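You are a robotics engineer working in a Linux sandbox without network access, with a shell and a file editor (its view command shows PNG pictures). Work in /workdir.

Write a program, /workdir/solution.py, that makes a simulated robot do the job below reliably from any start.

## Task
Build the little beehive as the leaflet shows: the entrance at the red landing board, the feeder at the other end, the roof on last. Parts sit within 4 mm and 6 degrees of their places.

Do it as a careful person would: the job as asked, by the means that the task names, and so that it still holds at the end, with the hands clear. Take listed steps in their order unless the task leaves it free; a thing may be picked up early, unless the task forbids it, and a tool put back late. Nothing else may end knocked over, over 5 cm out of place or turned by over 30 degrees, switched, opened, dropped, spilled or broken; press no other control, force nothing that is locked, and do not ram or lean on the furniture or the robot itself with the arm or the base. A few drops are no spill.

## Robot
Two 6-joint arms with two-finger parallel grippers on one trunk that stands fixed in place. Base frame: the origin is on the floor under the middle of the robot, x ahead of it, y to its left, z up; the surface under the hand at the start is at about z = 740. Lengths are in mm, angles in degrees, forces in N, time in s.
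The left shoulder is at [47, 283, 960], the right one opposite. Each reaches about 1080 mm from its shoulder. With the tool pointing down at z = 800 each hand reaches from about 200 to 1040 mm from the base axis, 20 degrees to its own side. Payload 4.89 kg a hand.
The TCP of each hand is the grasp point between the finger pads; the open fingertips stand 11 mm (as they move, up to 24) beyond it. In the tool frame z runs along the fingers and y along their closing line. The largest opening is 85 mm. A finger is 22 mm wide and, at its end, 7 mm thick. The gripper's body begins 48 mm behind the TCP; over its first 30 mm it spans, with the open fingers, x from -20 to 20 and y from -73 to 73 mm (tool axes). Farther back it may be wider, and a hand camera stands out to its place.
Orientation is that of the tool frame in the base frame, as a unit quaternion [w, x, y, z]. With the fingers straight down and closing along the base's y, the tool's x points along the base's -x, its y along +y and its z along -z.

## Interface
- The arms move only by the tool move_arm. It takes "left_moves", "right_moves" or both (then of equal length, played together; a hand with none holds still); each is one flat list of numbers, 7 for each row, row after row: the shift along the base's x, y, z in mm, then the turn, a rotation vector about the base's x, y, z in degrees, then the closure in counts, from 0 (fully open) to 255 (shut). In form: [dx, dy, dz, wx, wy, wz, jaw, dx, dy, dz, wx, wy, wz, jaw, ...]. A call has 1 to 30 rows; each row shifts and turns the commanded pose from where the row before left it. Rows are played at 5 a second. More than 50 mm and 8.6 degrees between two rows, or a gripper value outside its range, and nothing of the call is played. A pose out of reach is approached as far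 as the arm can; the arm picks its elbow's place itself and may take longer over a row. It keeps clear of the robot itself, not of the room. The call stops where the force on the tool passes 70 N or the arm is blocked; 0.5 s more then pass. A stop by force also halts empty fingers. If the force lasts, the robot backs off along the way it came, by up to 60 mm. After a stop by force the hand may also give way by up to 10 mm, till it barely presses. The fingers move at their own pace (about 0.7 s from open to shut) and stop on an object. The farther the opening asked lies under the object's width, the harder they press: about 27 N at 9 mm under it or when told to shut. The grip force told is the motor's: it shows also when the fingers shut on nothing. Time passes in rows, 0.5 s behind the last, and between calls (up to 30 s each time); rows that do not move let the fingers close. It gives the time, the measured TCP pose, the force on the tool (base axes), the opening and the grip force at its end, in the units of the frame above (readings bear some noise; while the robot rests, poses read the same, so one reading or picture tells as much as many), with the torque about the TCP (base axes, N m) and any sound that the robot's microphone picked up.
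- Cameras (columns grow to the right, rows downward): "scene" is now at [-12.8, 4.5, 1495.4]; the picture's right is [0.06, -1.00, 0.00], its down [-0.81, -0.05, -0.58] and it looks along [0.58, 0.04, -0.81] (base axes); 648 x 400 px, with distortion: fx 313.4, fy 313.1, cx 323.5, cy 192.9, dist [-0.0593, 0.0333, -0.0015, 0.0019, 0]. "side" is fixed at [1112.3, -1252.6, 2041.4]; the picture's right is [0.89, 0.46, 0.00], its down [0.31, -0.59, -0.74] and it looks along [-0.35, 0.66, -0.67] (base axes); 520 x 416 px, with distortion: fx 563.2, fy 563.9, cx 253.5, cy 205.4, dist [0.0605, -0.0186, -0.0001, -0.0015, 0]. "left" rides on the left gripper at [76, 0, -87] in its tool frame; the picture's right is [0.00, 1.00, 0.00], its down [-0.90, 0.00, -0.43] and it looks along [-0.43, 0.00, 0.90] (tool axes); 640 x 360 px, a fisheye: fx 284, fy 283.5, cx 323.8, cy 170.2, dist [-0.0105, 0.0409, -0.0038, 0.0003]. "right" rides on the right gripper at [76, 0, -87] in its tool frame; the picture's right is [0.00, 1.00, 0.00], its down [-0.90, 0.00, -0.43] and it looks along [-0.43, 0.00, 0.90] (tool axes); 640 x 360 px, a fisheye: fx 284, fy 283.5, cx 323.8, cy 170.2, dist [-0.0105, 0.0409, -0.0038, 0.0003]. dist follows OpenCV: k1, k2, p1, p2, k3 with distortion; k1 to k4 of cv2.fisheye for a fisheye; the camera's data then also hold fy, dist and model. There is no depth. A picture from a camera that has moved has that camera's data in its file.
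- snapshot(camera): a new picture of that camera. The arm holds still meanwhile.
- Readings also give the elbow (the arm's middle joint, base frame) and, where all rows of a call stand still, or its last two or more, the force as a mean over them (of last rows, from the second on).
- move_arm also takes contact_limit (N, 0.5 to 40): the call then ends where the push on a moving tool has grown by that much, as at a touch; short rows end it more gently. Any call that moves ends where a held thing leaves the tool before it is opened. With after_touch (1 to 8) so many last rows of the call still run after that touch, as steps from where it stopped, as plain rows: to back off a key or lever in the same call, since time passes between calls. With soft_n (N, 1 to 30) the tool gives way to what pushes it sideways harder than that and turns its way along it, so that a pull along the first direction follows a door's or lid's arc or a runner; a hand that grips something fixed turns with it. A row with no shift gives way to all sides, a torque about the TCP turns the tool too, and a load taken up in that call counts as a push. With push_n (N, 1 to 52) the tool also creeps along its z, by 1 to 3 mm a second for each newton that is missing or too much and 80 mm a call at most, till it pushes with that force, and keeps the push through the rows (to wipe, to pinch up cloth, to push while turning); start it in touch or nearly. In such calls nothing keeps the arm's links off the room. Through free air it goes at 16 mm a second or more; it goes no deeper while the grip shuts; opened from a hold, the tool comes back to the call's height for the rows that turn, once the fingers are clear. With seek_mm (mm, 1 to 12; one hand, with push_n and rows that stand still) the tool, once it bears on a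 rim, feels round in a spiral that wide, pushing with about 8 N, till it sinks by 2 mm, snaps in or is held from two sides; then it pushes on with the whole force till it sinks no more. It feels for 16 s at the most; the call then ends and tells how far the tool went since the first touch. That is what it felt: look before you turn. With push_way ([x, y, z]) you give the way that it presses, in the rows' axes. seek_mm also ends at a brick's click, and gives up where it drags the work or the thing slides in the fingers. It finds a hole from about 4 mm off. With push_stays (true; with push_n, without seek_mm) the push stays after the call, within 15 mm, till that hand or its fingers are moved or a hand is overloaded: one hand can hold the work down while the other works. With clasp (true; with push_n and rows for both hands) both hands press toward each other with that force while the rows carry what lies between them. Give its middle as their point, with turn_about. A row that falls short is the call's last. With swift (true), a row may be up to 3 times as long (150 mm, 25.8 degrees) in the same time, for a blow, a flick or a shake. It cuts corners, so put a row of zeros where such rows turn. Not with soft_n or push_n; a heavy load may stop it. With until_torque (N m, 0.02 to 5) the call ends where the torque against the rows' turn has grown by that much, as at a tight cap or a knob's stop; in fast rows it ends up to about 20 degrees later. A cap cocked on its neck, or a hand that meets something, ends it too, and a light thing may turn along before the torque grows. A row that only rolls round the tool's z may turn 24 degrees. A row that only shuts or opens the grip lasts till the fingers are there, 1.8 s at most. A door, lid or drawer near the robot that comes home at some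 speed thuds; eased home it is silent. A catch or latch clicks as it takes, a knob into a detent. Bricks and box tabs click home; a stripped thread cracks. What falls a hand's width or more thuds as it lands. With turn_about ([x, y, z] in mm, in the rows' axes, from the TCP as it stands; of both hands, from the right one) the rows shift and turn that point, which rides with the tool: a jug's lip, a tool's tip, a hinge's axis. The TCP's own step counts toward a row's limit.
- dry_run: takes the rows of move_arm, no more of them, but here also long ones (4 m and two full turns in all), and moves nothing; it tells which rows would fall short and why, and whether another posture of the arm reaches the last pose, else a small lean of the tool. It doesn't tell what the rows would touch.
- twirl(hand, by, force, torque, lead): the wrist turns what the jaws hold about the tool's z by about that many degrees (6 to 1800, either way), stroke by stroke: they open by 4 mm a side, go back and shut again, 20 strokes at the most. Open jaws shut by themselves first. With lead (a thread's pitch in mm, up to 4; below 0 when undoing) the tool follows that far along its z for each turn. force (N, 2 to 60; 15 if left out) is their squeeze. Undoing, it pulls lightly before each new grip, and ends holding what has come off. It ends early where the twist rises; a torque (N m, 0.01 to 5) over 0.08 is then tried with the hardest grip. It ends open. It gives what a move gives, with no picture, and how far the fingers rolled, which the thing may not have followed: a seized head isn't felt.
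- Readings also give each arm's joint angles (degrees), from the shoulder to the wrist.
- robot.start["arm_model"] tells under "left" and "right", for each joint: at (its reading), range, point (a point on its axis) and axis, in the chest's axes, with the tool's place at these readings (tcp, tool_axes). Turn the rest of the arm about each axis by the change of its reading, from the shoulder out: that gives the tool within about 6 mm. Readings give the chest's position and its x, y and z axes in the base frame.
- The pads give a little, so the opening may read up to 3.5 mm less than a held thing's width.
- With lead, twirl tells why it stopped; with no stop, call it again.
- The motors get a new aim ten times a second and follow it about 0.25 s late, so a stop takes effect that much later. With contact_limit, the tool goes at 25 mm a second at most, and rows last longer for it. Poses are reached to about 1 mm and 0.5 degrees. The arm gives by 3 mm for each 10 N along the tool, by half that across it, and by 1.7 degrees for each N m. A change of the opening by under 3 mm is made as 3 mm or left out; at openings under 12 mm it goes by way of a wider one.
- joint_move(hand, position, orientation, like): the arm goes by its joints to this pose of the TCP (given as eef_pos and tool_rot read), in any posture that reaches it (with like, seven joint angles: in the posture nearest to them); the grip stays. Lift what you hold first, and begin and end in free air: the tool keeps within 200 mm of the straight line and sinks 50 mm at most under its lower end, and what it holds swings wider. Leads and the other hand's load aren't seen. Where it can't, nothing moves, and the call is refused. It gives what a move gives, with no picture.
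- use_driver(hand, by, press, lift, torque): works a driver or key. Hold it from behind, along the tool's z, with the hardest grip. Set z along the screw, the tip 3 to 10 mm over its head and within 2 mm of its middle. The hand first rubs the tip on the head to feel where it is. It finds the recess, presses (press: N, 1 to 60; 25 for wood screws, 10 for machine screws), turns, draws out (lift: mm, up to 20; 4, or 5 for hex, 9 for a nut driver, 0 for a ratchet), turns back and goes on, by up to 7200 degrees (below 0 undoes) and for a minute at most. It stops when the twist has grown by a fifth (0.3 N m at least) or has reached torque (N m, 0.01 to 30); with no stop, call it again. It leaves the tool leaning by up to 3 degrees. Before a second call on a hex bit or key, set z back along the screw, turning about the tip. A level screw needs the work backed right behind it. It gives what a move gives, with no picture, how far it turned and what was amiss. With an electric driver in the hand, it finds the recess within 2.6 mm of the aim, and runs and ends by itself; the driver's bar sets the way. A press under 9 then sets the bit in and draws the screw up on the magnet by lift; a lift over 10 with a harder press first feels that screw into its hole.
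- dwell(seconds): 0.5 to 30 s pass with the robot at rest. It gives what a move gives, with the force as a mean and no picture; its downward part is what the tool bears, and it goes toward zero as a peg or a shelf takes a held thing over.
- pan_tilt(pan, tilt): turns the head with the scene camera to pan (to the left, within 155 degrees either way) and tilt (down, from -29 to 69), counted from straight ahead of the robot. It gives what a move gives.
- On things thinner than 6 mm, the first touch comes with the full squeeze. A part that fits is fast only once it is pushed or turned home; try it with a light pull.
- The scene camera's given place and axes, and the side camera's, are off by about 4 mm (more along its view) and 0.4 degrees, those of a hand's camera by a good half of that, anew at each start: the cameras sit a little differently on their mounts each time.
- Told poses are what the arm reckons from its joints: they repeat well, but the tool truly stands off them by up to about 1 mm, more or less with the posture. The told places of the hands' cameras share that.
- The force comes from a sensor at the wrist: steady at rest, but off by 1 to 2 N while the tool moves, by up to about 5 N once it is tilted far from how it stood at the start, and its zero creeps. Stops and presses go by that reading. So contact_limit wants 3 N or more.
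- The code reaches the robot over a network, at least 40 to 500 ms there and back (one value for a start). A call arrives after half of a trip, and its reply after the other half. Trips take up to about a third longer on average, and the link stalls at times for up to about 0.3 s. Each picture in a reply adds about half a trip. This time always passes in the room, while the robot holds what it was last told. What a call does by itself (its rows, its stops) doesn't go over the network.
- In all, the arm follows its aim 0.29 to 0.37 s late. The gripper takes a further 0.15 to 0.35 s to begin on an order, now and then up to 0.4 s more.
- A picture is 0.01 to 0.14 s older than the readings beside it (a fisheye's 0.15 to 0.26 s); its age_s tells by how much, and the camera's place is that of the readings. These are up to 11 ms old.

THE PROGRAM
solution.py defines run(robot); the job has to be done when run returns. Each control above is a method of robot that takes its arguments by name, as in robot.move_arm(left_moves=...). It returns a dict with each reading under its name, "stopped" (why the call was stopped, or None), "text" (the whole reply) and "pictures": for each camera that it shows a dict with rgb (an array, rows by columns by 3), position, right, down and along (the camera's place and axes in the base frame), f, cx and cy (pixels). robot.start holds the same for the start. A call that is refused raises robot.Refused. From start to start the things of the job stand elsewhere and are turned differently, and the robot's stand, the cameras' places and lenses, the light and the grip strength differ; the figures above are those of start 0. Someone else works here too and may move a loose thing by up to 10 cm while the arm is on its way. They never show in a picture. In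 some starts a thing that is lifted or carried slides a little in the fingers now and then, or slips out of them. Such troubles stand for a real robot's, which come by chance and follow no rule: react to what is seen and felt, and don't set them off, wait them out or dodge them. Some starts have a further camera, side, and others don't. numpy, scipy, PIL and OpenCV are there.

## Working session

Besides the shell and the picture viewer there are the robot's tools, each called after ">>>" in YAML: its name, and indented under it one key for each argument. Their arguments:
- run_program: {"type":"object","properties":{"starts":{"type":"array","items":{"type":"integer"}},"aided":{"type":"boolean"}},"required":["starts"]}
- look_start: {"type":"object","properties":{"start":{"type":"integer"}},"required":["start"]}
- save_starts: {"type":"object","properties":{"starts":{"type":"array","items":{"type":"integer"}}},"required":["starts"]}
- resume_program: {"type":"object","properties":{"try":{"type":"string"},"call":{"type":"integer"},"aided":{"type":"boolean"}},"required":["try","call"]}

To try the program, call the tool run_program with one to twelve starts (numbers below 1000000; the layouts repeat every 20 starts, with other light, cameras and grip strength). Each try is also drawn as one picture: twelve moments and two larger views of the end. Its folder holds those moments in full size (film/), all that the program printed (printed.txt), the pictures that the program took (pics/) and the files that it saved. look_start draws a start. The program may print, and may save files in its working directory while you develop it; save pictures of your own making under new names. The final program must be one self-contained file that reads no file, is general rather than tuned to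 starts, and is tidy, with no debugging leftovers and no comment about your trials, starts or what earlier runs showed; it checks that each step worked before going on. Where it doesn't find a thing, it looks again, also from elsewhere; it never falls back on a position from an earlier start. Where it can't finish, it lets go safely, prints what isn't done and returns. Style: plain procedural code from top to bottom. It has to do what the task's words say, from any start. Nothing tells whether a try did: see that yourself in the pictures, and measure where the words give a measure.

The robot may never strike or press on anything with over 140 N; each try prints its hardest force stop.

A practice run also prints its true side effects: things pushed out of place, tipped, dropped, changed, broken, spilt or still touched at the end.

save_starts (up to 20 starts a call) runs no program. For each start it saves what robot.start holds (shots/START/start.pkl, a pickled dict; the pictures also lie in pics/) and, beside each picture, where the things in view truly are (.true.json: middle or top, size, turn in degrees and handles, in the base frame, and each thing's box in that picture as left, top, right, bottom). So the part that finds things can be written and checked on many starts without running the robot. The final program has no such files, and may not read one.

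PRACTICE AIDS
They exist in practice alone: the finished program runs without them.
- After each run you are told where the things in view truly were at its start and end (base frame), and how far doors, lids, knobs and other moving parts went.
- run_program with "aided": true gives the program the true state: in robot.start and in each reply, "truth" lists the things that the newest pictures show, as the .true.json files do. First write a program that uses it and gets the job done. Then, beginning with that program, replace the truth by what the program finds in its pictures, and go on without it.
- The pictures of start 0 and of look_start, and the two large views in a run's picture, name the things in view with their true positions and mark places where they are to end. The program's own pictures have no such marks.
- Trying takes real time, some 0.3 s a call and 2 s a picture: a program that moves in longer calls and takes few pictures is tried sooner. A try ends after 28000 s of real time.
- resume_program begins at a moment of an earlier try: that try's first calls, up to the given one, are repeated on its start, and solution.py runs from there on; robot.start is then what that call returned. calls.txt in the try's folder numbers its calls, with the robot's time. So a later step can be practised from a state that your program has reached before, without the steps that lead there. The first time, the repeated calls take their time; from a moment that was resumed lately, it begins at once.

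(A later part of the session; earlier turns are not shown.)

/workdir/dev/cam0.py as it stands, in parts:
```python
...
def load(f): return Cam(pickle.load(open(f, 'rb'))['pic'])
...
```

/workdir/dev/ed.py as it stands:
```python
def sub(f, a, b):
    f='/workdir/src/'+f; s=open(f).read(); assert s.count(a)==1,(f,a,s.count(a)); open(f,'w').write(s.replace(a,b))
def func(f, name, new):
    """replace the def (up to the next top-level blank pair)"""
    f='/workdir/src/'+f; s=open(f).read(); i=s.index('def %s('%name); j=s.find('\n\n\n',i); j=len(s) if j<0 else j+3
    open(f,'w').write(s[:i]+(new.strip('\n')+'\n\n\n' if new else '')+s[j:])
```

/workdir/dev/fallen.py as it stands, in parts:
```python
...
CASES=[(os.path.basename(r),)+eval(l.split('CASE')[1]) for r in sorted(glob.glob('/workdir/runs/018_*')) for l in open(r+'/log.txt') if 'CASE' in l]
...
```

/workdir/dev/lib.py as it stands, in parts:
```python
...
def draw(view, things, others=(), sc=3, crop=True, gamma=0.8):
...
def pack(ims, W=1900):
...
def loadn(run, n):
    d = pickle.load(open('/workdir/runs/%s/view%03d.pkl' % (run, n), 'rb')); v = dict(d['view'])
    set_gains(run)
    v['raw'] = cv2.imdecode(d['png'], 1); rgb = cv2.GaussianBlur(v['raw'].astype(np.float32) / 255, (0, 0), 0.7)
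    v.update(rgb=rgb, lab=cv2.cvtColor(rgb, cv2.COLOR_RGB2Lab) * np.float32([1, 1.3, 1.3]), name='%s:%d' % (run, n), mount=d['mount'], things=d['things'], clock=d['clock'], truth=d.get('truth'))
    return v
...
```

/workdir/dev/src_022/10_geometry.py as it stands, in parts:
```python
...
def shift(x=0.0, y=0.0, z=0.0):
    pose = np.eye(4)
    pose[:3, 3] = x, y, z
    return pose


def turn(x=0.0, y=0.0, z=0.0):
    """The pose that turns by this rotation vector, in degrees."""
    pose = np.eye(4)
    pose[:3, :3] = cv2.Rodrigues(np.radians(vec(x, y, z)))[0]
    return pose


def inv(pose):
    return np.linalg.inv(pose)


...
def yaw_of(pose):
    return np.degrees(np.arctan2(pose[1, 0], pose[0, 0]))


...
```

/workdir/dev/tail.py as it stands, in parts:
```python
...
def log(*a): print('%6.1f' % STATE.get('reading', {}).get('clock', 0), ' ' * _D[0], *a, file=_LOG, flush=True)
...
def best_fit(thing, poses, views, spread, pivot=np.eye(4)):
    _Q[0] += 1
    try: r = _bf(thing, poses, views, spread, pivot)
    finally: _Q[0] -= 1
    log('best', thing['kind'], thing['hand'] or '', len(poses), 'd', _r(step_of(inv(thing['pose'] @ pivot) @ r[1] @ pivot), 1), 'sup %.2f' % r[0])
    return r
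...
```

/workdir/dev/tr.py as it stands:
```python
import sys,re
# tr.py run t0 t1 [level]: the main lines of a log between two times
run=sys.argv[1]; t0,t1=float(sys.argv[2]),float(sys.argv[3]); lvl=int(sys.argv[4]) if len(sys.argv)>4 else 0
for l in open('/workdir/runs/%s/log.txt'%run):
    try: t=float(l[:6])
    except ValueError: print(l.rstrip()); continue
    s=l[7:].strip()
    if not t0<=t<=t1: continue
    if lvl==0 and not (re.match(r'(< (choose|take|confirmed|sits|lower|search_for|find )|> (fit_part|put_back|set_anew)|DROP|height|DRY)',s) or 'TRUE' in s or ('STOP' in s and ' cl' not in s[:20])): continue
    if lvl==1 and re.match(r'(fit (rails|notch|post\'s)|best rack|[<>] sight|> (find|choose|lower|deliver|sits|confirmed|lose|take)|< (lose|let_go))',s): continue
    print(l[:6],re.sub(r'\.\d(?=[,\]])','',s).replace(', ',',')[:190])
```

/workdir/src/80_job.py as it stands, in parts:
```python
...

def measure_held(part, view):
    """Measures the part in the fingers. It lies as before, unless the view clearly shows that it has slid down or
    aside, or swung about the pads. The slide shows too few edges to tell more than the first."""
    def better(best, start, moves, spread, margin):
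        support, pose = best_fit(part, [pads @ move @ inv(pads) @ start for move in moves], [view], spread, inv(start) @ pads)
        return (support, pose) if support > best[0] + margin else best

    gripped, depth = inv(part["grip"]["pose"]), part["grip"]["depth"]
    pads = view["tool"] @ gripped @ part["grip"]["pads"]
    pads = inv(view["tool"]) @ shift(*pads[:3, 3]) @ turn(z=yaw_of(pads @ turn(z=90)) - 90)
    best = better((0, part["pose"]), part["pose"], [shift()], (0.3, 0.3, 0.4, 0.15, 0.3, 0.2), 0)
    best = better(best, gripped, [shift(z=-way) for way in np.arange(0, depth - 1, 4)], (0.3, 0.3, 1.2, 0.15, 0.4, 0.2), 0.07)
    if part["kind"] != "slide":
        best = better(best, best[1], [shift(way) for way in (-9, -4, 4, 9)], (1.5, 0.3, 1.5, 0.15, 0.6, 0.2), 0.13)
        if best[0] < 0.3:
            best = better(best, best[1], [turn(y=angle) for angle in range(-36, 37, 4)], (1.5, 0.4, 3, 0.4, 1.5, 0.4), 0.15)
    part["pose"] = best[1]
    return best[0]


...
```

```bash
cd /workdir; cat dev/t46.py; python dev/tr.py 024_start27 245 400 1 | head -90
```

```text
import os; os.environ['OMP_NUM_THREADS']=os.environ['OPENBLAS_NUM_THREADS']='1'
exec(open('/workdir/dev/lib.py').read())
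import re,time
cv2.setNumThreads(1)
if os.environ.get('ALT'): exec(open(os.environ['ALT']).read())
NAME={'post':'post','side wall':'side wall','plain wall':'plain','entrance wall':'entrance wall','slide':'slide','feeder':'feeder','frame':'frame','crown board':'crown','cork':'cork','roof':'roof'}
def cases(run,kinds):
    cur=None; out=[]
    for l in open('/workdir/runs/%s/log.txt'%run):
        m=re.search(r'< take True ([a-z ]+)\[',l)
        if m: cur=[] ; out.append((run,m[1],cur))
        m=re.search(r'LOOK (\d+) \w+ TRUE',l)
        if m and cur is not None and len(cur)<3: cur.append(int(m[1]))
        if '< lower' in l: cur=None
    return [c for c in out if c[2] and (not kinds or c[1] in kinds)]
def one(c):
    run,kind,ns=c; pose=None; res=[]
    for n in ns:
        v=loadn(run,n); MOUNT.update(v['mount']); THINGS[:]=things_of(v); part=held_by(v['camera'])
        if not (max(part['grip']['width']-4.5,.5)<v['opening']<part['grip']['width']+3): break
        if pose is not None: part['pose']=pose
        p0=part['pose']; sup=measure_held(part,v); pose=part['pose']; P=v['tool']@pose; cc=apply(P,centre_of(part['model']))
        ts=[t for t in v['truth'] if NAME[kind] in t['name']]
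        tr=min(ts,key=lambda t:np.linalg.norm(cc-t['centre'])) if ts else None
        if tr is None or np.linalg.norm(tr['centre']-cc)>30: off=vec(0,0,0); tl=0
        else: off=(tr['centre']-cc); tl=tr['tilt']-lean_of(P)
        res.append((run,n,kind,part['grip']['width'],off,tl,sup,distance(pose,p0),np.linalg.norm(step_of(inv(p0)@pose)[3:])))
    return res
if __name__=='__main__':
    from multiprocessing import Pool
    kinds=[k for k in sys.argv[1].split(',') if k]
    runs=[os.path.basename(p) for a in sys.argv[2:] for p in sorted(glob.glob('/workdir/runs/'+a))]
    R=[x for r in Pool().map(one,[c for r in runs for c in cases(r,kinds)]) for x in r]
    for k,w in sorted({(r[2],r[3]) for r in R}):
        rs=[r for r in R if r[2:4]==(k,w)]
        print(k,w,len(rs),'rms',np.sqrt(np.mean([r[4]**2 for r in rs],0)),'tilt %.2f'%np.sqrt(np.mean([r[5]**2 for r in rs])),'sup',np.percentile([r[6] for r in rs],[0,10,50]))
    for r in R:
        if np.linalg.norm(r[4][:2])>2.7 or abs(r[4][2])>3.3 or abs(r[5])>2.5 or r[7]>3: print(r[0],r[1],r[2],r[3],r[4].round(1),'tilt %.1f sup %.2f moved %.1f %.1f'%r[5:])
 245.7 . 84 r 4  [553,27,911] err [-0,0,-0] [-0,-0,-0] F [-0,-0,0] [0,-0.07,-0.02] w 85.1 0.0
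 245.7 LOOK 30 right
 245.7 best floor  1 d [-0,0,-0,0,-0,-0] sup 0.69
 245.7 best floor  1 d [-0,0,-0,0,-0,-0] sup 0.69
 245.7 best post  1 d [0,-0,0,0,-0,-0] sup 0.51
 245.7 best post  9 d [0,-0,0,0,-0,-0] sup 0.51
 245.7 < sits True post[552,28,764,0,-0,-0]m0.51
 245.7 < deliver True
 245.7 < fit_part True
 245.7 > fit_part (post,[-118,-67,0,0,0,180])
 245.7 < choose (right,post[320,-143,757,-0,-0,-89]m0.49,grip[-0,0,93,180,0,180],[-118,-67,0,0,0,180])
 255.3 . 87 r 30  [319,-144,908] err [-1,-1,-0] [0,-0,0] F [0,0,0] [-0.06,0.03,0] w 85.1 0.0
 255.3 LOOK 31 right
 255.3 fit post  d [0,0.38,0.19,0.01,0.02,-0] sup 0.54 n 155 [320,-144,757,-0,-0,-89]
 258.5 . 89 r 4  [319,-144,908] err [0,0,0] [-0,0,-0] F [0,0,0] [-0.07,0.03,0] w 41.6 0.0
 260.5 . 90 r 4  [320,-144,895] err [-0,0,0] [0,0,-0] F [0,-0,1] [0,0.03,0.01] w 41.6 0.0
 264.7 . 91 r 16 cl6 [320,-144,851] err [0,0,0] [0,-0,-0] F [0,0,0] [-0.06,0.09,0.01] w 41.6 0.0
 267.2 . 92 r 4  [320,-144,851] err [0,0,0] [-0,-0,-0] F [0,0,0] [0,0,0.01] w 28.1 24.0
 269.4 . 93 r 6  [320,-144,876] err [-0,-0,-0] [0,-0,-0] F [0,0,-0] [-0.04,0,-0.02] w 28.1 24.0
 269.4 < take True post[-0,0,94,180,0,180]m0.54
 276.6 . 94 r 30  [412,18,1022] err [-0,-0,-0] [0,0,0] F [0,0,1] [-0.01,0.02,-0.02] w 28.1 24.0
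 278.6 . 95 r 5  [418,28,1023] err [-0,0,0] [-0,0,-0] F [-0,0,0] [-0.08,-0.01,-0.01] w 28.1 24.0
 278.6 LOOK 32 right TRUE grooved post off [-0,-1,0] yaw 0.2 tilt 1
 278.6 best post right 1 d [0,0,-0,-0,0,-0] sup 0.47
 278.6 best post right 10 d [0,0,0,-0,0,-0] sup 0.46
 278.6 best post right 4 d [1,0,-0,-0,0,-0] sup 0.50
 278.6 best floor  1 d [-0,-0,0,0,0,-0] sup 0.58
 278.6 best floor  1 d [-0,-0,0,0,0,-0] sup 0.58
 287.0 . 97 r 19 cl8 [419,28,886] err [-0,0,0] [0,-0,-0] F [0,-0,1] [0.02,0.04,0.02] w 28.1 24.0
 287.0 LOOK 33 right TRUE grooved post off [0,-0,-1] yaw 0.2 tilt 2
 287.0 best post right 1 d [0,0,-0,0,0,-0] sup 0.38
 287.0 best post right 10 d [0,-0,-2,0,-0,0] sup 0.38
 287.0 best post right 4 d [0,0,-2,0,0,-0] sup 0.40
 287.0 best floor  1 d [0,-0,-0,-0,-0,0] sup 0.55
 287.0 best floor  1 d [0,-0,-0,-0,-0,0] sup 0.55
 290.7 . 99 r 7 cl8 [418,27,878] err [0,0,0] [0,-0,0] F [0,0,0] [-0.02,0.03,0.01] w 28.1 24.0
 293.1 . 100 r 14 cl8 [418,27,875] err [0,0,11] [0,-0,0] F [0,0,0] [0.01,0,0.02] w 28.1 23.0 STOP row 7 (right hand):  row's lin
 293.1 LOOK 34 right TRUE grooved post off [0,-1,-2] yaw -0.2 tilt 2
 293.1 best post right 1 d [0,-0,-0,0,-0,-0] sup 0.42
 293.1 best post right 10 d [-0,-0,0,0,-0,0] sup 0.40
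 293.1 best post right 4 d [1,-0,-2,0,0,-0] sup 0.44
 293.1 best floor  1 d [-0,-0,-0,-0,-0,-0] sup 0.54
 293.1 best floor  1 d [-0,-0,-0,-0,-0,-0] sup 0.54
 293.1 height 17.45 lean 0.1
 296.2 . 102 r 4  [419,27,892] err [0,-0,0] [0,0,-0] F [0,0,-0] [-0.12,0.07,0] w 28.1 24.0
 298.1 . 103 r 4 cl8 [418,27,886] err [0,-0,-0] [0,-0,-0] F [-0,-0,0] [-0.01,0.01,0.01] w 28.1 24.0
 298.1 LOOK 35 right TRUE grooved post off [0,-1,-1] yaw 0.2 tilt 2
 298.1 best post right 1 d [0,-0,-0,0,0,0] sup 0.41
 298.1 best post right 10 d [-0,-0,0,0,-0,0] sup 0.39
 298.1 best post right 4 d [1,-0,-1,0,0,0] sup 0.42
 298.1 best floor  1 d [0,0,0,-0,-0,0] sup 0.55
 298.1 best floor  1 d [0,0,0,-0,0,0] sup 0.55
 301.7 . 105 r 6 cl8 [419,27,879] err [0,0,0] [0,0,-0] F [-0,0,0] [-0.02,-0.04,0.01] w 28.1 24.0
 304.1 . 106 r 14 cl8 [418,27,876] err [-0,0,11] [-0,0,-0] F [0,-0,1] [-0.02,0.02,0.01] w 28.1 24.0 STOP row 7 (right hand):  row's lin
 304.1 LOOK 36 right TRUE grooved post off [0,-1,-1] yaw 0.2 tilt 2
 304.1 best post right 1 d [0,-0,-0,0,0,0] sup 0.41
 304.1 best post right 10 d [-0,-0,-1,0,-0,0] sup 0.39
 304.1 best post right 4 d [1,0,-1,0,0,-0] sup 0.42
 304.1 best floor  1 d [-0,0,-0,-0,0,-0] sup 0.53
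 304.1 best floor  1 d [-0,-0,-0,-0,0,-0] sup 0.53
 304.1 height 17.45 lean 0.2
 307.2 . 108 r 4  [418,27,892] err [0,-0,0] [0,-0,-0] F [0,-0,-0] [0.05,0.07,-0.01] w 28.1 24.0
 309.1 . 109 r 4 cl8 [418,27,886] err [0,-0,-0] [-0,0,-0] F [-0,-0,0] [0,0.01,0.01] w 28.1 24.0
 309.1 LOOK 37 right TRUE grooved post off [0,-1,-0] yaw 0.2 tilt 2
 309.1 best post right 1 d [0,-0,-0,0,0,-0] sup 0.41
 309.1 best post right 10 d [-0,-0,-1,0,-0,0] sup 0.39
 309.1 best post right 4 d [1,0,-1,0,0,-0] sup 0.42
 309.1 best floor  1 d [0,0,-0,-0,-0,0] sup 0.55
 309.1 best floor  1 d [0,0,-0,-0,-0,0] sup 0.55
 312.6 . 111 r 6 cl8 [417,27,878] err [-0,0,0] [-0,0,-0] F [0,0,0] [-0.04,0.04,0.01] w 28.1 25.0
 315.1 . 112 r 14 cl8 [417,27,876] err [-0,0,11] [-0,-0,0] F [0,0,1] [-0.09,0.06,0.02] w 28.1 24.0 STOP row 8 (right hand):  row's lin
 315.1 LOOK 38 right TRUE grooved post off [0,-1,-1] yaw -0.1 tilt 2
 315.1 best post right 1 d [0,-0,-0,0,0,0] sup 0.41
 315.1 best post right 10 d [-0,-0,-1,0,-0,0] sup 0.39
 315.1 best post right 4 d [1,0,-1,0,1,-0] sup 0.43
 315.1 best floor  1 d [-0,-0,0,-0,0,-0] sup 0.53
 315.1 best floor  1 d [-0,-0,0,-0,0,-0] sup 0.53
 315.1 height 17.22 lean 0.4
 318.2 . 114 r 4  [417,27,892] err [0,-0,-0] [-0,0,0] F [-0,0,-0] [-0.13,0,0] w 28.1 24.0
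 320.1 . 115 r 4 cl8 [418,26,886] err [0,-0,0] [0,-0,-0] F [0,0,1] [-0.01,0.02,0.01] w 28.1 24.0
 320.1 LOOK 39 right TRUE grooved post off [0,-1,-1] yaw 0.4 tilt 2
 320.1 best post right 1 d [0,-0,-0,0,0,0] sup 0.41
 320.1 best post right 10 d [-0,-0,-1,0,-0,0] sup 0.38
 320.1 best post right 4 d [1,0,-1,0,0,-0] sup 0.43
 320.1 best floor  1 d [0,0,0,0,0,0] sup 0.56
 320.1 best floor  1 d [0,0,0,0,0,0] sup 0.56
 323.8 . 117 r 7 cl8 [419,26,879] err [-0,-0,0] [0,-0,0] F [-0,0,0] [-0.03,-0.04,0] w 28.1 24.0
 326.1 . 118 r 14 cl8 [419,27,876] err [-0,0,11] [-0,0,0] F [0,-0,1] [0.06,0.06,0.01] w 28.1 24.0 STOP row 7 (right hand):  row's lin
 326.1 LOOK 40 right TRUE grooved post off [0,-2,-1] yaw -0.1 tilt 2
 326.1 best post right 1 d [0,0,-0,-0,0,-0] sup 0.40Exception ignored on flushing sys.stdout:
BrokenPipeError: [Errno 32] Broken pipe
```

```bash
cd /workdir; python dev/tr.py 024_start27 401 560 | head -30; grep -n "LOOK" runs/024_start27/log.txt | sed -n '50,62p' | cut -c1-60 | tr '\n' ' '
```

```text
 401.3 < sits True post[417,27,763,-0,-0,90]m0.51
 401.3 > fit_part (post,[118,-67,0,0,0,-90])
 401.3 < choose (right,post[319,-85,757,-0,0,-89]m0.51,grip[0,-0,93,180,0,-0],[118,-67,0,0,0,-90])
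 420.1 < take True post[-0,0,93,180,0,-0]m0.55
 424.3 . 159 r 24  [386,-168,1023] err [-31,39,0] [-0,0,28] F [-0,1,1] [-0.19,-0.04,0.02] w 0.0 19.0 STOP row 17 (right hand): the held thing left the tool; the commanded pose is now the measured o
 424.3 LOOK 52 right TRUE entrance slide off [-66,-17,-199] yaw 151.5 tilt 2
 424.3 < lower False
 438.6 < find (post[375,-152,756,-9,89,-98]m0.60,post[374,-147,785,94,-0,1]m0.47,post[330,-173,761,86,-1,179]m0.43,post[330,-92,745,85,-1,179]m0.41)
 495.8 < confirmed True post[375,-152,756,-9,89,-98]m0.60
 495.8 < confirmed True post[375,-152,756,-9,89,-98]m0.60
 495.8 < search_for True
 495.8 < choose None
 495.8 > set_anew (post[375,-152,754,-177,89,94]m0.54)
 495.8 < choose None
 495.8 < choose None
 495.8 > set_anew (post[375,-152,754,-177,89,94]m0.54)
 495.8 < choose None
 524.3 < find (post[375,-152,757,109,89,21]m0.62,post[373,-145,786,94,-2,1]m0.50,post[330,-175,763,94,-0,-179]m0.44,post[331,-174,780,93,-0,-179]m0.40)
428: 401.3    LOOK 50 right  442: 406.6    LOOK 51 right  454: 424.3      LOOK 52 right TRUE entrance slide off [-66.0 462: 428.7      LOOK 53 right  464: 433.6      LOOK 54 right  466: 438.6      LOOK 55 right  473: 479.1        LOOK 56 right  475: 484.7        LOOK 57 right  477: 490.2        LOOK 58 right  479: 495.8        LOOK 59 right  507: 514.2     LOOK 60 right  509: 519.2     LOOK 61 right  511: 524.3     LOOK 62 right  
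```

```bash
cd /workdir; python dev/tr.py 024_start33 1025 1300 | head -30; python dev/tr.py 024_start30 440 500 1 | tail -22
```

```text
1025.2 < sits True plain wall[435,227,763,0,-0,-179]m0.74
1025.2 > fit_part (entrance wall,[118,0,0,0,0,90])
1025.2 < choose (left,entrance wall[468,347,747,-0,0,-90]m0.54,grip[-0,0,92,180,0,180],[118,0,0,0,0,90])
1048.7 < find (entrance wall[467,342,749,-5,-0,-90]m0.63,entrance wall[465,315,778,3,14,88]m0.30)
1101.1 < confirmed True entrance wall[467,342,749,-5,-0,-90]m0.63
1101.1 < confirmed True entrance wall[467,342,749,-5,-0,-90]m0.63
1101.1 < search_for True
1101.1 < take False entrance wall[469,348,747,-0,0,-90]m0.20
1101.1 < choose (left,entrance wall[466,342,748,-5,-0,-90]m0.55,grip[-0,0,92,180,0,180],[118,0,0,0,0,90])
1136.8 < take True entrance wall[-0,0,93,180,0,180]m0.58
1136.8 DROP entrance wall 1
1147.0 LOOK 140 left TRUE grooved post off [-66,5,-151] yaw 179.3 tilt 0
1147.0 < lower False
1161.3 < find ()
1196.6 < find (entrance wall[469,345,775,84,-0,-89]m0.61)
1253.2 < confirmed True entrance wall[469,345,775,84,-0,-89]m0.61
1253.2 < confirmed True entrance wall[469,345,775,84,-0,-89]m0.61
1253.2 < search_for True
1253.2 < choose None
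1253.2 > set_anew (entrance wall[469,346,776,84,-0,-89]m0.51)
1253.2 < choose None
1253.2 < choose None
1253.2 < choose None
1253.2 < choose None
1253.2 > set_anew (entrance wall[469,346,776,84,-0,-89]m0.51)
1253.2 < choose None
1253.2 < choose None
1253.2 < choose None
1278.5 < find (entrance wall[469,345,775,85,-0,-89]m0.75)
 477.1 LOOK 59 left TRUE notched side wall off [-0,-1,0] yaw 0.3 tilt 0
 477.1 best side wall left 1 d [-0,0,-0,-0,0,0] sup 0.42
 477.1 best side wall left 6 d [0,-0,-0,0,0,-0] sup 0.31
 477.1 best side wall left 4 d [-12,0,-3,-0,0,0] sup 0.46
 477.1 height 14.57 lean 0.3
 479.3 . 187 l 5 cl10 [740,281,874] err [0,-0,0] [0,-0,0] F [1,0,1] [-0.16,0.48,-0.05] w 18.5 29.0
 481.7 . 188 l 8 cl10 [739,278,872] err [-0,-3,6] [-0,-0,-0] F [0,0,1] [-0.16,0.43,-0.03] w 18.5 29.0
 481.7 height 2.84 lean 0.5
 484.3 . 189 l 7 cl18 [735,281,882] err [-5,-0,15] [-0,-0,-0] F [1,0,1] [-0.14,0.43,-0.01] w 18.5 29.0 STOP row 7 (left hand): the arm was blocked (forearm on something outside); the commanded pose
 484.3 height 12.72 lean 0.4
 486.1 . 190 l 5 cl28 [740,281,872] err [-0,0,-0] [0,-0,-0] F [0,0,1] [-0.12,0.52,0.01] w 18.5 29.0
 488.3 . 191 l 7 cl28 [740,281,873] err [0,0,6] [0,-0,0] F [0,0,0] [-0.16,0.44,0.03] w 18.5 29.0
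 488.3 height 4.06 lean 0.5
 488.3 < lower True
 488.3 > let_go (side wall[110,36,53,-110,0,89]m0.62)
 490.2 . 192 l 4  [740,281,873] err [0,-0,0] [-0,-0,-0] F [0,0,2] [-0.09,0.42,0.04] w 22.8 0.0
 491.3 . 193 l 7  [738,281,871] err [40,-0,-17] [-0,0,-0] F [1,0,2] [-0,0.46,0.02] w 22.8 0.0 STOP row 3 (left hand): the arm was blocked (forearm on something outside); the commanded pose is now t
 493.7 . 194 l 4  [738,281,871] err [0,0,0] [0,-0,0] F [1,0,2] [-0.08,0.46,0.04] w 85.2 0.0
 493.7 LOOK 60 left
 493.7 best side wall  1 d [-0,0,0,0,0,-0] sup 0.00
 493.7 best side wall  15 d [4,0,23,-0,2,0] sup 0.30
 493.7 < sits False side wall[752,320,770,-0,2,90]m0.12
```

```bash
cd /workdir; cat > dev/dv2.py <<'EOF'
import sys
exec(open('/workdir/dev/lib.py').read())
# dv2.py scale run:n ... : raw views
ims=[]
for a in sys.argv[2:]:
    run,n=a.split(':'); v=loadn(run,int(n)); ims.append(draw(v,[],[],sc=float(sys.argv[1]),crop=False))
cv2.imwrite('/workdir/v/a.png',pack(ims,1930))
EOF
grep -n "LOOK" runs/024_start33/log.txt | awk '$2>1196 && $2<1254' | cut -c1-50; python dev/dv2.py 1 024_start27:54 024_start27:56 024_start27:58 024_start33:153 024_start33:154 024_start33:155 024_start30:57 024_start30:59 024_start30:60
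```

```text
(no output)
```

View /workdir/v/a.png

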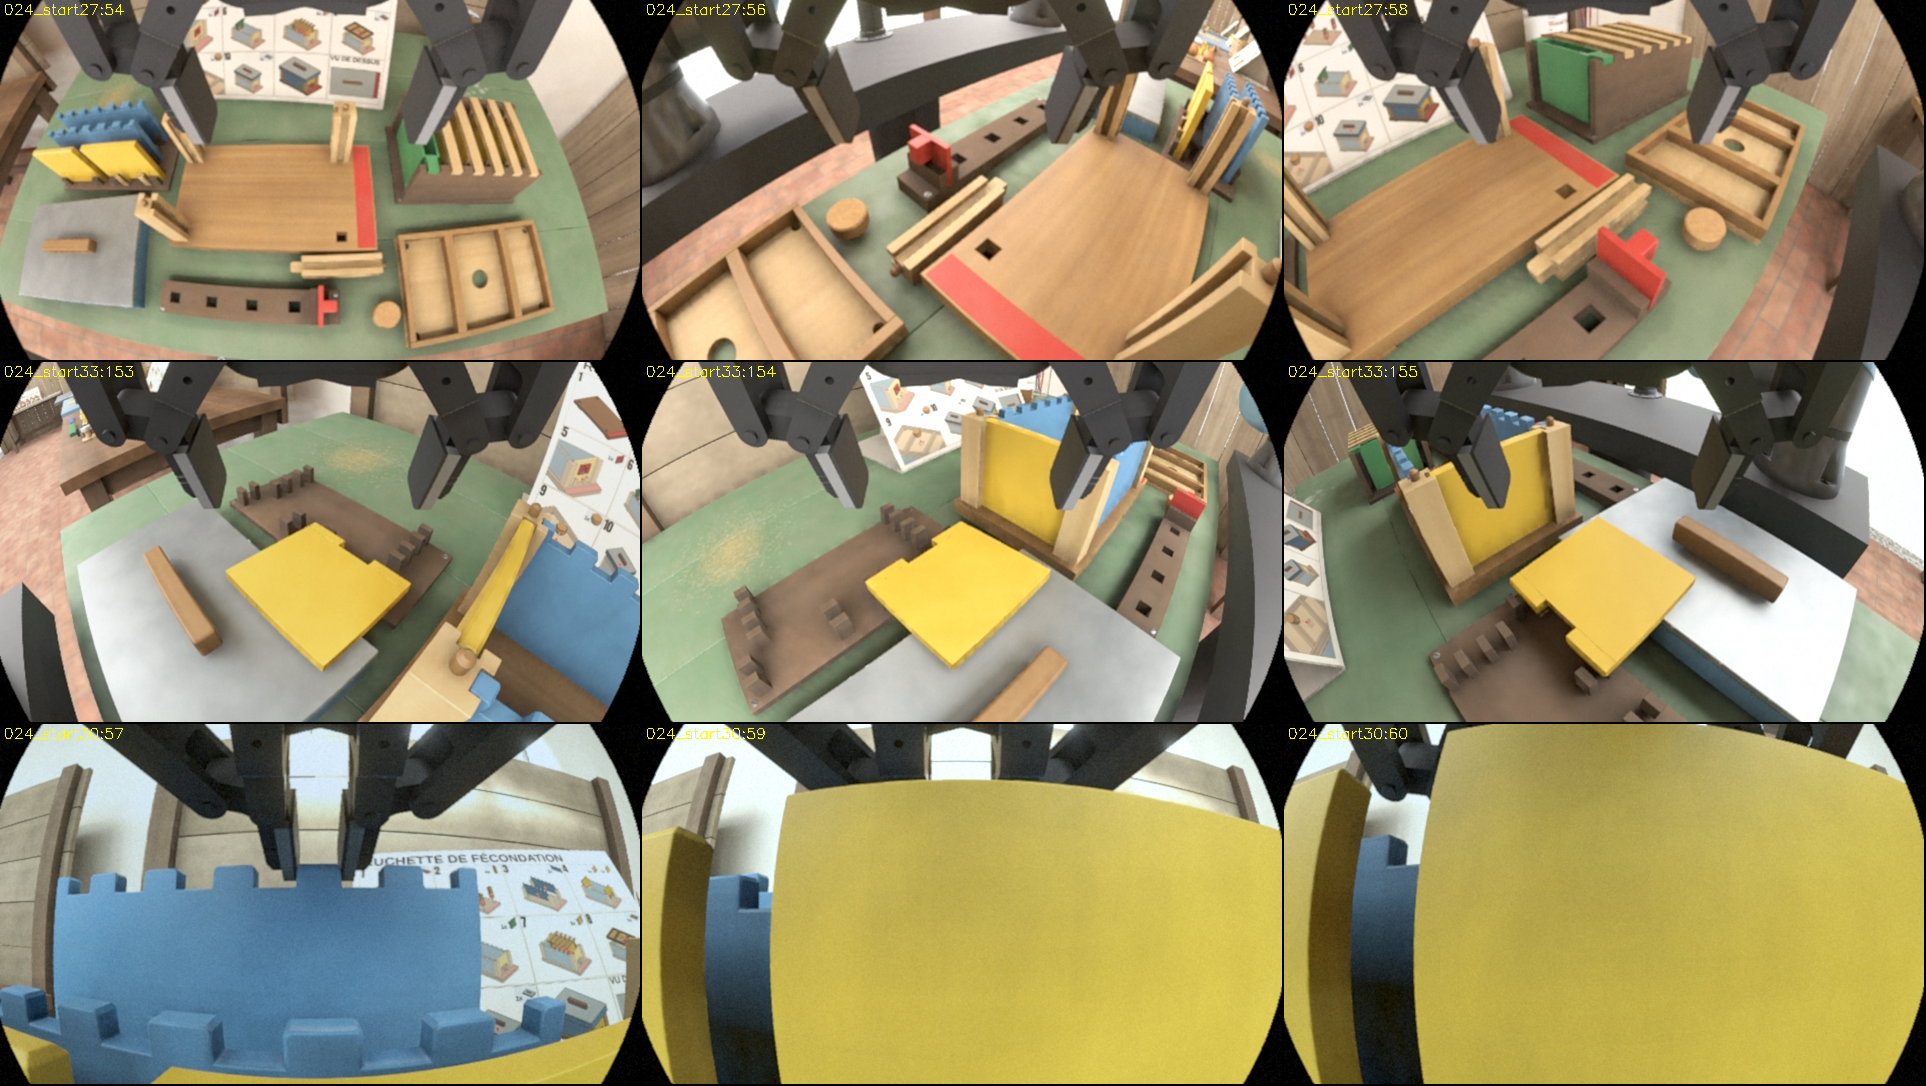

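```bash
cd /workdir; cat > dev/t60.py <<'EOF'
import glob,re,pickle,numpy as np
n=0; takes=0
for f in sorted(glob.glob('/workdir/runs/0[12]*/log.txt')):
    run=f.split('/')[-2]
    if int(run[:3]) in (18,23): continue
    L=open(f).read().split('\n'); drop=False; kind=None; n+=1
    for i,l in enumerate(L):
        t=l[7:].strip()
        m=re.match(r'< take True ([a-z ]+)\[',t)
        if m: kind=m[1]; drop=False; t0=float(l[:6]); takes+=1; rough='set_anew' in ''.join(L[max(0,i-25):i])
        if t.startswith('DROP'): drop=True
        m=re.match(r'\. .* w ([\d.]+) ',t)
        if kind and not drop and m and ('left the tool' in t or float(m[1])<0.4):
            s=''
            for k in L[i:i+14]:
                q=re.search(r'LOOK (\d+)',k)
                if q:
                    try:
                        d=pickle.load(open(f.replace('log.txt','view%03d.pkl'%int(q[1])),'rb')); h=d['things'][0]['pose'][:3,3]
                        tr=[x for x in d['truth'] or [] if kind.split()[0] in x['name']]
                        if tr: x=max(tr,key=lambda x:x['tilt']); s='%s tilt %s'%(np.round(np.array(x['centre'])-h),x['tilt'])
                    except Exception as e: pass
            out=next((k[7:].strip()[11:] for k in L[i:] if '< fit_part' in k),'?')
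            print(run,kind,'rough' if rough else '','dt %.1f'%(float(l[:6])-t0),s,out); kind=None
        if t.startswith('> let_go'): kind=None
print(n,takes)
EOF
python dev/t60.py; python - <<'EOF'
import pickle,numpy as np
m=pickle.load(open('/workdir/shots/0/start.pkl','rb'))['arm_model']['left']
for k,v in m.items(): print(k,np.round(v,1).tolist())
EOF
```

```text
013_start13 side wall  dt 1.8 [ 71. 299.  40.] tilt 4 True
013_start13 roof  dt 4.5  False
013_start15 side wall  dt 1.8 [117. 314.  40.] tilt 0 True
013_start16 feeder  dt 0.7 [  67. -237.   36.] tilt 0 True
013_start16 frame  dt 1.6 [-0. 54. 65.] tilt 0 True
013_start16 crown board  dt 1.2 [-132. -345.  -11.] tilt 0 True
013_start31 roof  dt 4.2  False
016_start42 feeder  dt 2.1 [ 285. -293.  -12.] tilt 90 False
016_start51 crown board  dt 1.5 [-134. -362.  -13.] tilt 0 True
016_start51 roof  dt 5.3  True
016_start51 roof  dt 5.5  True
017_start18 frame  dt 26.8 [  61. -350.   40.] tilt 4 ?
021_start63 post  dt 1.6 [-154.   95.   61.] tilt 15 True
021_start63 post  dt 127.3  False
021_start73 roof  dt 2.5  True
022_start101 side wall  dt 4.4 [-67.   1.  55.] tilt 0 True
022_start63 plain wall  dt 2.2 [100. 357.   4.] tilt 88 False
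024_start27 post  dt 4.2 [-108. -115.  -10.] tilt 90 False
96 1444
at [5.2, 13.4, 0.0, 85.9, 99.4, 90.0, 5.1]
range [[-170.0, 170.0], [-95.0, 112.0], [0.0, 0.0], [2.0, 164.0], [-66.0, 273.0], [-170.0, 170.0], [-175.0, 175.0]]
point [[60.0, 420.0, 0.0], [47.5, 282.6, 0.0], [47.5, 282.6, 0.0], [157.9, 404.1, 413.3], [543.1, 369.2, 349.9], [531.6, 242.7, 349.9], [631.3, 233.6, 250.0]]
axis [[0.0, 0.0, -1.0], [0.1, 1.0, 0.0], [0.0, 0.0, 0.0], [0.1, 1.0, 0.0], [-0.1, -1.0, 0.0], [1.0, -0.1, 0.0], [-0.0, 0.0, 1.0]]Traceback (most recent call last):
  File "<stdin>", line 3, in <module>
    return _wrapfunc(a, 'round', decimals=decimals, out=out)
    return _wrapit(obj, method, *args, **kwds)
    result = getattr(arr, method)(*args, **kwds)
numpy._core._exceptions._UFuncOutputCastingError: Cannot cast ufunc 'multiply' output from dtype('float64') to dtype('bool') with casting rule 'same_kind'
```

```bash
cd /workdir; for r in 013_start13 013_start31 016_start51 021_start73 016_start42; do echo "== $r"; grep -n -A14 "left the tool" runs/$r/log.txt | grep "left the tool\|LOOK" | cut -c1-150 | tail -5; done
```

```text
== 013_start13
335- 376.9      LOOK 40 left 
953: 991.8     . 409 l 16  [436.6, 118.9, 998.8] err [0.9, 3.5, 11.2] [5.1, 0.6, -0.8] F [0.5, -0.2, -0.5] [0.0, 0.11, -0.03] w 0.0 30.0 STOP row 16 (
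961- 997.9      LOOK 98 left 
963-1002.4      LOOK 99 left 
965-1007.0      LOOK 100 left 
== 013_start31
1053: 998.4     . 443 l 17  [428.1, 130.2, 1009.9] err [-3.2, 15.1, 20.6] [8.7, -0.1, 0.9] F [0.5, -0.5, 0.2] [0.05, 0.08, -0.01] w 0.0 30.0 STOP row 
1062-1008.9      LOOK 98 left 
1064-1013.0      LOOK 99 left 
1066-1017.0      LOOK 100 left 
== 016_start51
1146-1012.9      LOOK 111 right 
1335:1216.4    . 493 l 6  [318.8, 463.0, 829.3] err [0.5, 0.1, -0.3] [0.0, -0.2, 0.0] F [-1.2, -1.3, 0.0] [0.19, -0.19, -0.02] w 0.0 30.0 STOP row 6 (
1341-1221.7      LOOK 133 left TRUE crown board off [1.3, 0.5, -70.4] yaw 179.8 tilt 0
1408:1314.0    . 537 l 6  [315.1, 466.8, 829.8] err [0.7, 0.3, -0.6] [-0.0, 0.0, 0.2] F [-1.3, -0.1, 1.3] [0.06, -0.2, 0.03] w 0.0 32.0 STOP row 6 (le
1414-1319.5      LOOK 148 left TRUE crown board off [1.3, -0.3, -69.7] yaw 180.0 tilt 0
== 021_start73
1192:1064.0     . 416 l 19  [358.5, 403.8, 992.6] err [-75.7, 287.7, -0.5] [-0.1, -0.3, -1.5] F [0.3, 0.1, -0.5] [-0.05, 0.01, 0.02] w 0.0 24.0 STOP r
1194-1064.0      LOOK 109 left TRUE grooved post off [9.5, -170.7, -141.2] yaw -178.4 tilt 0
1202-1068.2      LOOK 110 left 
1204-1072.9      LOOK 111 left 
1206-1077.7      LOOK 112 left 
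== 016_start42
725: 646.1     . 268 r 25  [671.8, -394.1, 1006.8] err [187.6, -384.2, 0.1] [0.4, -0.3, 100.7] F [0.8, 0.2, -0.2] [-0.01, 0.09, -0.01] w 0.0 24.0 STOP
727- 646.1      LOOK 72 right TRUE comb frame off [-109.4, -1.1, -160.1] yaw -10.7 tilt 0
735- 650.2      LOOK 73 right 
737- 654.5      LOOK 74 right 
739- 658.7      LOOK 75 right 
```

```bash
cd /workdir; python dev/dv2.py 1 013_start13:99 013_start31:99 021_start73:111 016_start51:133 016_start42:74 016_start51:112; grep -n -B12 "1216.4    . 493" runs/016_start51/log.txt | cut -c1-200
```

```text
1323-1197.9    best floor  1 d [0.2, -0.4, -0.5, 0.0, -0.0, -0.0] sup 0.43
1324-1197.9    best floor  1 d [0.2, -0.4, -0.5, 0.0, -0.0, -0.0] sup 0.43
1325-1197.9    fit floor  d [0.01, -0.07, -0.58, 0.0, 0.0, -0.01] sup 0.46 n 720 [434.8, 110.4, 762.7, -0.0, -0.1, -89.9]
1326-1197.9   < measure_hive None
1327-1197.9   > take (left, roof[317.9, 463.6, 739.4, 0.2, -0.1, -88.5]m0.55, grip[-0.0, 0.0, 63.8, 180.0, 0.0, 180.0])
1328-1204.5    . 487 l 20  [317.0, 464.9, 848.4] err [-0.6, 1.1, 0.2] [0.3, -0.1, -0.4] F [-1.1, -1.2, 0.3] [0.17, -0.17, -0.01] w 84.8 0.0 
1329-1204.5    LOOK 132 left 
1330-1204.5    fit roof  d [0.61, 0.32, -0.43, -0.04, 0.02, -0.17] sup 0.48 n 146 [318.2, 463.0, 739.0, 0.1, -0.1, -88.6]
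1331-1207.5    . 489 l 4  [317.0, 465.0, 848.4] err [0.0, 0.1, 0.0] [-0.0, -0.0, 0.0] F [-1.3, -1.3, 0.6] [0.19, -0.21, -0.01] w 34.0 0.0 
1332-1209.2    . 490 l 4  [317.6, 462.9, 825.3] err [-0.4, -0.3, -0.5] [-0.1, 0.2, 0.3] F [-1.0, -1.2, 0.5] [0.19, -0.17, -0.01] w 34.0 0.0 
1333-1212.1    . 491 l 10 cl6 [318.4, 463.0, 804.6] err [0.3, -0.1, 1.8] [-0.1, -0.2, 0.3] F [-0.8, -1.4, 0.4] [0.2, -0.15, 0.0] w 34.0 0.0 
1334-1214.2    . 492 l 4  [318.3, 462.9, 804.6] err [-0.1, -0.1, 0.0] [-0.0, 0.2, -0.5] F [-4.0, -2.9, 5.9] [-0.01, -0.24, -0.03] w 20.0 40.0 
1335:1216.4    . 493 l 6  [318.8, 463.0, 829.3] err [0.5, 0.1, -0.3] [0.0, -0.2, 0.0] F [-1.2, -1.3, 0.0] [0.19, -0.19, -0.02] w 0.0 30.0 STOP row 6 (left hand): the held thing left the tool; the comm
```

View /workdir/v/a.png

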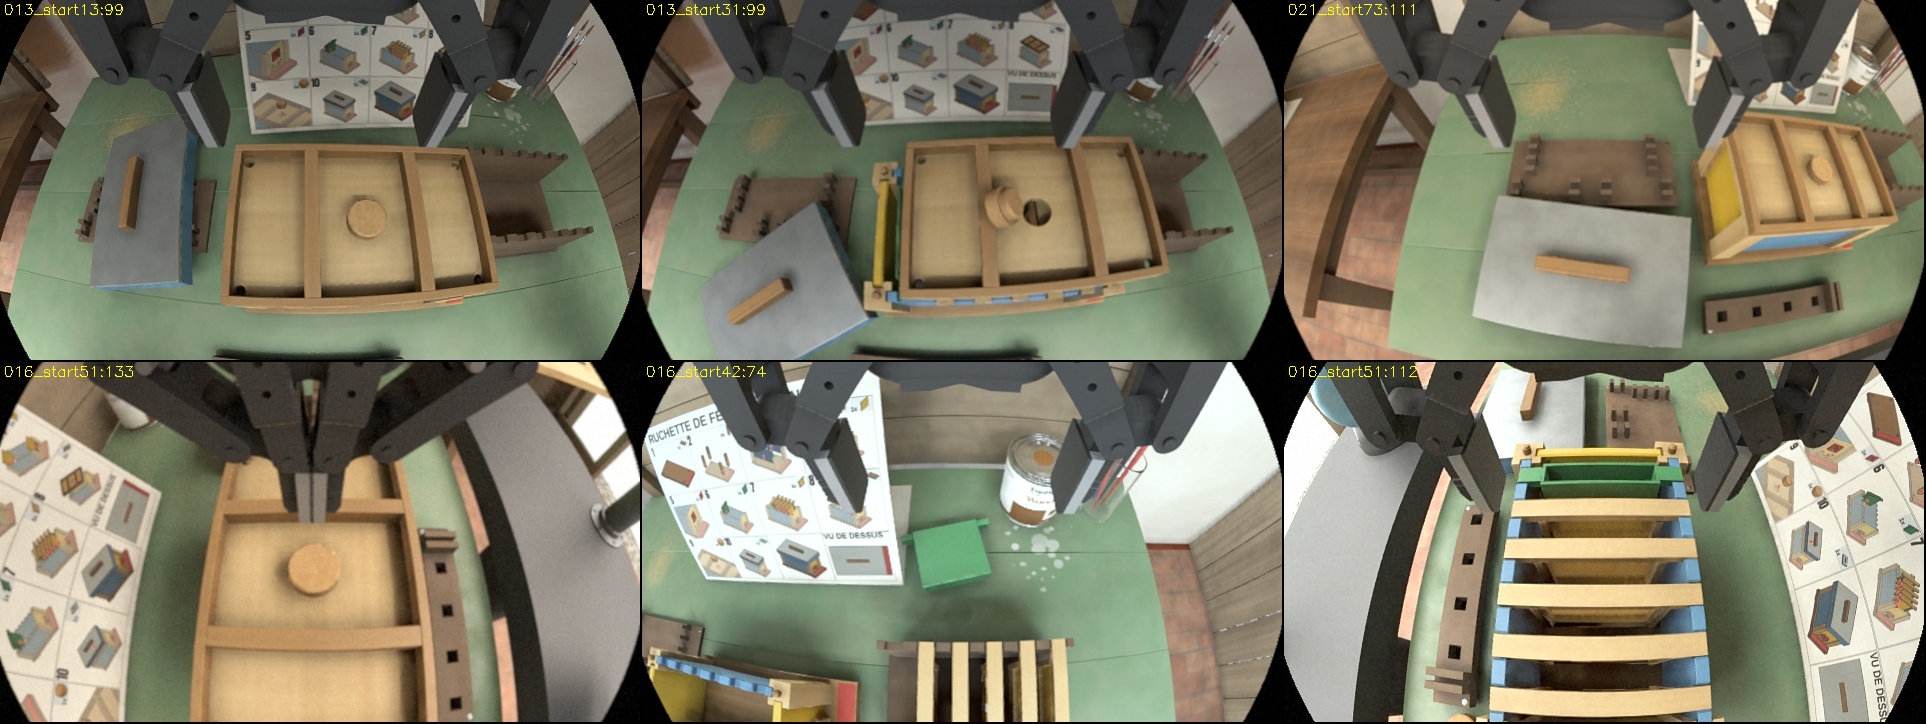

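```bash
cd /workdir; python - <<'EOF'
exec(open('/workdir/dev/fallen.py').read())
for i,c in enumerate(CASES):
    if c[1] in ('frame','feeder','crown board','roof','cork','slide'): print(i,c[0][4:],c[1],c[2],c[3],c[4],c[5],c[6],c[7],end=' ; ')
EOF
echo; cat dev/x3.py | head -60
```

```text
2 start13 cork 38 41 44 [282.9, -40.2, 749.0] 0 -1 ; 5 start13 frame 64 67 71 [494.0, -198.0, 800.0] -90.0 0 ; 6 start13 feeder 73 76 79 [499.0, -125.0, 799.0] -90.0 0 ; 9 start15 cork 39 42 46 [499.4, -160.9, 749.4] 0 -1 ; 12 start15 frame 65 68 72 [702.0, -297.0, 800.0] -90.0 0 ; 13 start15 feeder 74 77 81 [702.0, -231.0, 803.0] -94.0 3 ; 16 start18 cork 39 42 46 [377.9, -223.3, 749.4] 0 -1 ; 20 start19 cork 38 41 45 [339.6, -151.2, 749.9] 0 -1 ; 23 start19 frame 65 68 72 [608.0, -375.0, 804.0] -94.0 4 ; 24 start19 feeder 74 77 81 [702.0, -210.0, 787.0] -169.0 0 ; 29 start2 frame 52 55 59 [557.0, -434.0, 800.0] -90.0 0 ; 30 start2 feeder 61 64 68 [665.0, -406.0, 787.0] -167.0 0 ; 33 start3 cork 37 40 43 [233.9, -159.1, 748.9] 0 -1 ; 35 start3 frame 55 58 62 [502.0, -404.0, 800.0] -89.0 0 ; 36 start3 feeder 64 67 71 [504.0, -225.0, 799.0] -90.0 0 ; 39 start4 cork 39 42 45 [468.5, -141.8, 749.9] 0 -1 ; 42 start4 frame 65 68 72 [695.0, -333.0, 800.0] -90.0 0 ; 43 start4 feeder 74 77 81 [708.0, -225.0, 799.0] -90.0 0 ; 46 start5 cork 38 41 44 [393.2, -141.2, 749.4] 0 -1 ; 49 start5 frame 64 67 71 [602.0, -369.0, 800.0] -90.0 0 ; 50 start5 feeder 73 76 80 [601.0, -225.0, 799.0] -90.0 0 ; 53 start6 cork 38 41 44 [354.1, -135.4, 749.6] 0 -1 ; 56 start6 frame 64 67 71 [546.0, -368.0, 800.0] -90.0 0 ; 57 start6 feeder 73 76 80 [556.0, -225.0, 799.0] -90.0 0 ; 60 start7 cork 38 41 44 [344.9, -252.6, 748.5] 0 -1 ; 63 start7 frame 63 66 70 [555.0, -469.0, 800.0] -90.0 0 ; 64 start7 feeder 72 75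 79 [557.0, -328.0, 803.0] -92.0 4 ; 


def build_hive():
    STATE["hive"] = first_sight(); THINGS.append(STATE["hive"]); survey()
    rng = np.random.default_rng(int(abs(STATE["robot"].start["left_eef_pos"][0]) * 10 + STATE["hive"]["pose"][0, 3] * 100))
    globals()["lose"] = lambda part: None
    posts = sorted(loose_parts("post"), key=lambda p: p["pose"][1, 3])
    end = ("plain wall", "entrance wall")[rng.integers(2)]
    todo = [posts[0], posts[-1]] + [loose_parts(k)[rng.integers(len(loose_parts(k)))] for k in ("cork", end, "side wall", "frame", "feeder")]
    for part in todo:
        kind = part["kind"]
        seat = next(s for k, s in STEPS if k == kind)
        option = choose([part], grips_of(kind), STATE["hive"], [seat @ turn(z=y) for y in FITS[kind][1]], [t for t in THINGS if t["kind"] != kind])
        if not option: continue
        hand, part, grip, _ = option
        if not take(hand, part, grip): continue
        look(hand); old = [t for t in _TR[0]]
        c = apply(tool_pose(hand) @ part["pose"], centre_of(part["model"])); me = min(old, key=lambda t: np.linalg.norm(c - t["centre"]))
        n = int(rng.integers(1, 4)); T = tool_pose(hand)
        rows = np.reshape(rows_through(hand, route(hand, T, shift(z=170) @ T, 45))[hand + "_moves"], (-1, 7)); rows[n:, 6] = round(255 * (1 - (grip["width"] + 2) / WIDEST))
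        call("move_arm", **{hand + "_moves": rows.ravel().tolist()})
        part.update(hand=None, pose=part["home"]); set_jaws(hand, WIDEST)
        x, y = part["pose"][:2, 3]
        above = at_height(shift(max(x, STATE["hive"]["pose"][0, 3] - 110), y), table_height() + 320)
        THINGS[:] = all_but(part); a = _N[0] + 1
        looks_from(hand, [above @ turn(z=yaw) @ DOWN for yaw in (70, 0, -70)]); b = _N[0] + 1
        moved = [t for t in _TR[0] if t["name"] == me["name"] and all(np.linalg.norm(np.subtract(t["centre"], o["centre"])) > 3 for o in old)]
        t = min(moved, key=lambda t: np.linalg.norm(c - t["centre"])) if moved and kind != "cork" else dict(centre=c - (0, 0, 25), yaw=0, tilt=-1)
        middle = shift(*t["centre"])
        if t["centre"][2] > 700:
            THINGS.append(dict(make_thing("rack", middle), model=shape([], plain=[slab(120, 120, -50, 60 if t["tilt"] < 60 else 25)])))
            looks_from(hand, [middle @ turn(z=yaw) @ turn(y=-20) @ DOWN @ shift(z=-140) for yaw in (135, 45, -45, -135)]); THINGS.pop()
        log("CASE", repr((kind, a, b, _N[0] + 1, _r(t["centre"]), t["yaw"], t["tilt"], _r(part["pose"][:3, 3]))))
        if 0 <= t["tilt"] < 3 or kind == "cork": THINGS.append(part)
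    park(STATE["working"])
    return []
```

```bash
cd /workdir; cp -r src dev/src_024; python - <<'EOF'
import sys; sys.path.insert(0,'dev')
from ed import *
func('80_job.py','measure_held','''
def measure_held(part, view):
    """Measures the part in the fingers. It lies as before, unless the view clearly shows that it has slid down or
    aside, or swung about the pads. The slide shows too few edges to tell more than the first."""
    def better(best, start, moves, spread, margin):
        support, pose = best_fit(part, [pads @ move @ inv(pads) @ start for move in moves], [view], spread, inv(start) @ pads)
        return (support, pose) if support > best[0] + margin else best

    gripped, depth = inv(part["grip"]["pose"]), part["grip"]["depth"]
    pads = view["tool"] @ gripped @ part["grip"]["pads"]
    pads = inv(view["tool"]) @ shift(*pads[:3, 3]) @ turn(z=yaw_of(pads @ turn(z=90)) - 90)
    best = better((0, part["pose"]), part["pose"], [shift()], (0.3, 0.3, 0.4, 0.15, 0.3, 0.2), 0)
    best = better(best, gripped, [shift(z=-way) for way in np.arange(0, depth - 1, 4)], (0.3, 0.3, 1.2, 0.15, 0.4, 0.2), 0.07)
    if part["kind"] != "slide":
        if best[0] < max(0.3, part["support"] - 0.12):
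            best = better(best, best[1], [turn(y=angle) for angle in range(-36, 37, 4)], (1.5, 0.4, 3, 0.4, 1.5, 0.4), 0.15)
        best = better(best, best[1], [shift(way) for way in (-9, -4, 4, 9)], (1.5, 0.3, 1.5, 0.15, 0.6, 0.2), 0.13)
    part["support"], part["pose"] = best
''')
s=open('dev/t46.py').read()
s=s.replace("if pose is not None: part['pose']=pose","part['support']=0 if pose is None else sup\n        if pose is not None: part['pose']=pose").replace("sup=measure_held(part,v);","measure_held(part,v); sup=part['support'];")
open('dev/t46.py','w').write(s)
EOF
time python dev/t46.py "plain wall,entrance wall,side wall" "024_start26" "022_*" "020_start18" 2>&1 | tail -30
```

```text
entrance wall 10 36 rms [0.72 0.47 0.47] tilt 0.35 sup [0.6  0.63 0.68]
plain wall 10 39 rms [0.81 0.58 1.82] tilt 0.42 sup [0.59 0.63 0.68]
side wall 10 85 rms [0.51 0.82 1.32] tilt 0.35 sup [0.43 0.51 0.55]
024_start26 110 plain wall 10 [-0.5 -0.1  2.4] tilt -0.5 sup 0.80 moved 11.6 8.1
022_start101 45 side wall 10 [ 0.9 -0.2  1.2] tilt -0.5 sup 0.56 moved 19.7 0.1
022_start101 49 side wall 10 [ 0.2  3.1 -1.7] tilt -0.2 sup 0.43 moved 0.8 0.1
022_start101 51 side wall 10 [-0.1  2.8 -1.9] tilt -0.1 sup 0.48 moved 0.3 0.1
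022_start63 40 side wall 10 [-0.1 -0.1  1.3] tilt -0.2 sup 0.53 moved 4.6 0.2
020_start18 63 side wall 10 [ 0.2 -0.2  0.5] tilt -0.4 sup 0.61 moved 7.1 0.3
020_start18 92 plain wall 10 [-1.1 -0.7  2.2] tilt 0.4 sup 0.65 moved 22.3 0.2
020_start18 94 plain wall 10 [-2.1 -0.4  2.1] tilt -1.4 sup 0.63 moved 8.4 5.7
real	0m49.896s
user	1m27.182s
sys	0m2.786s
```

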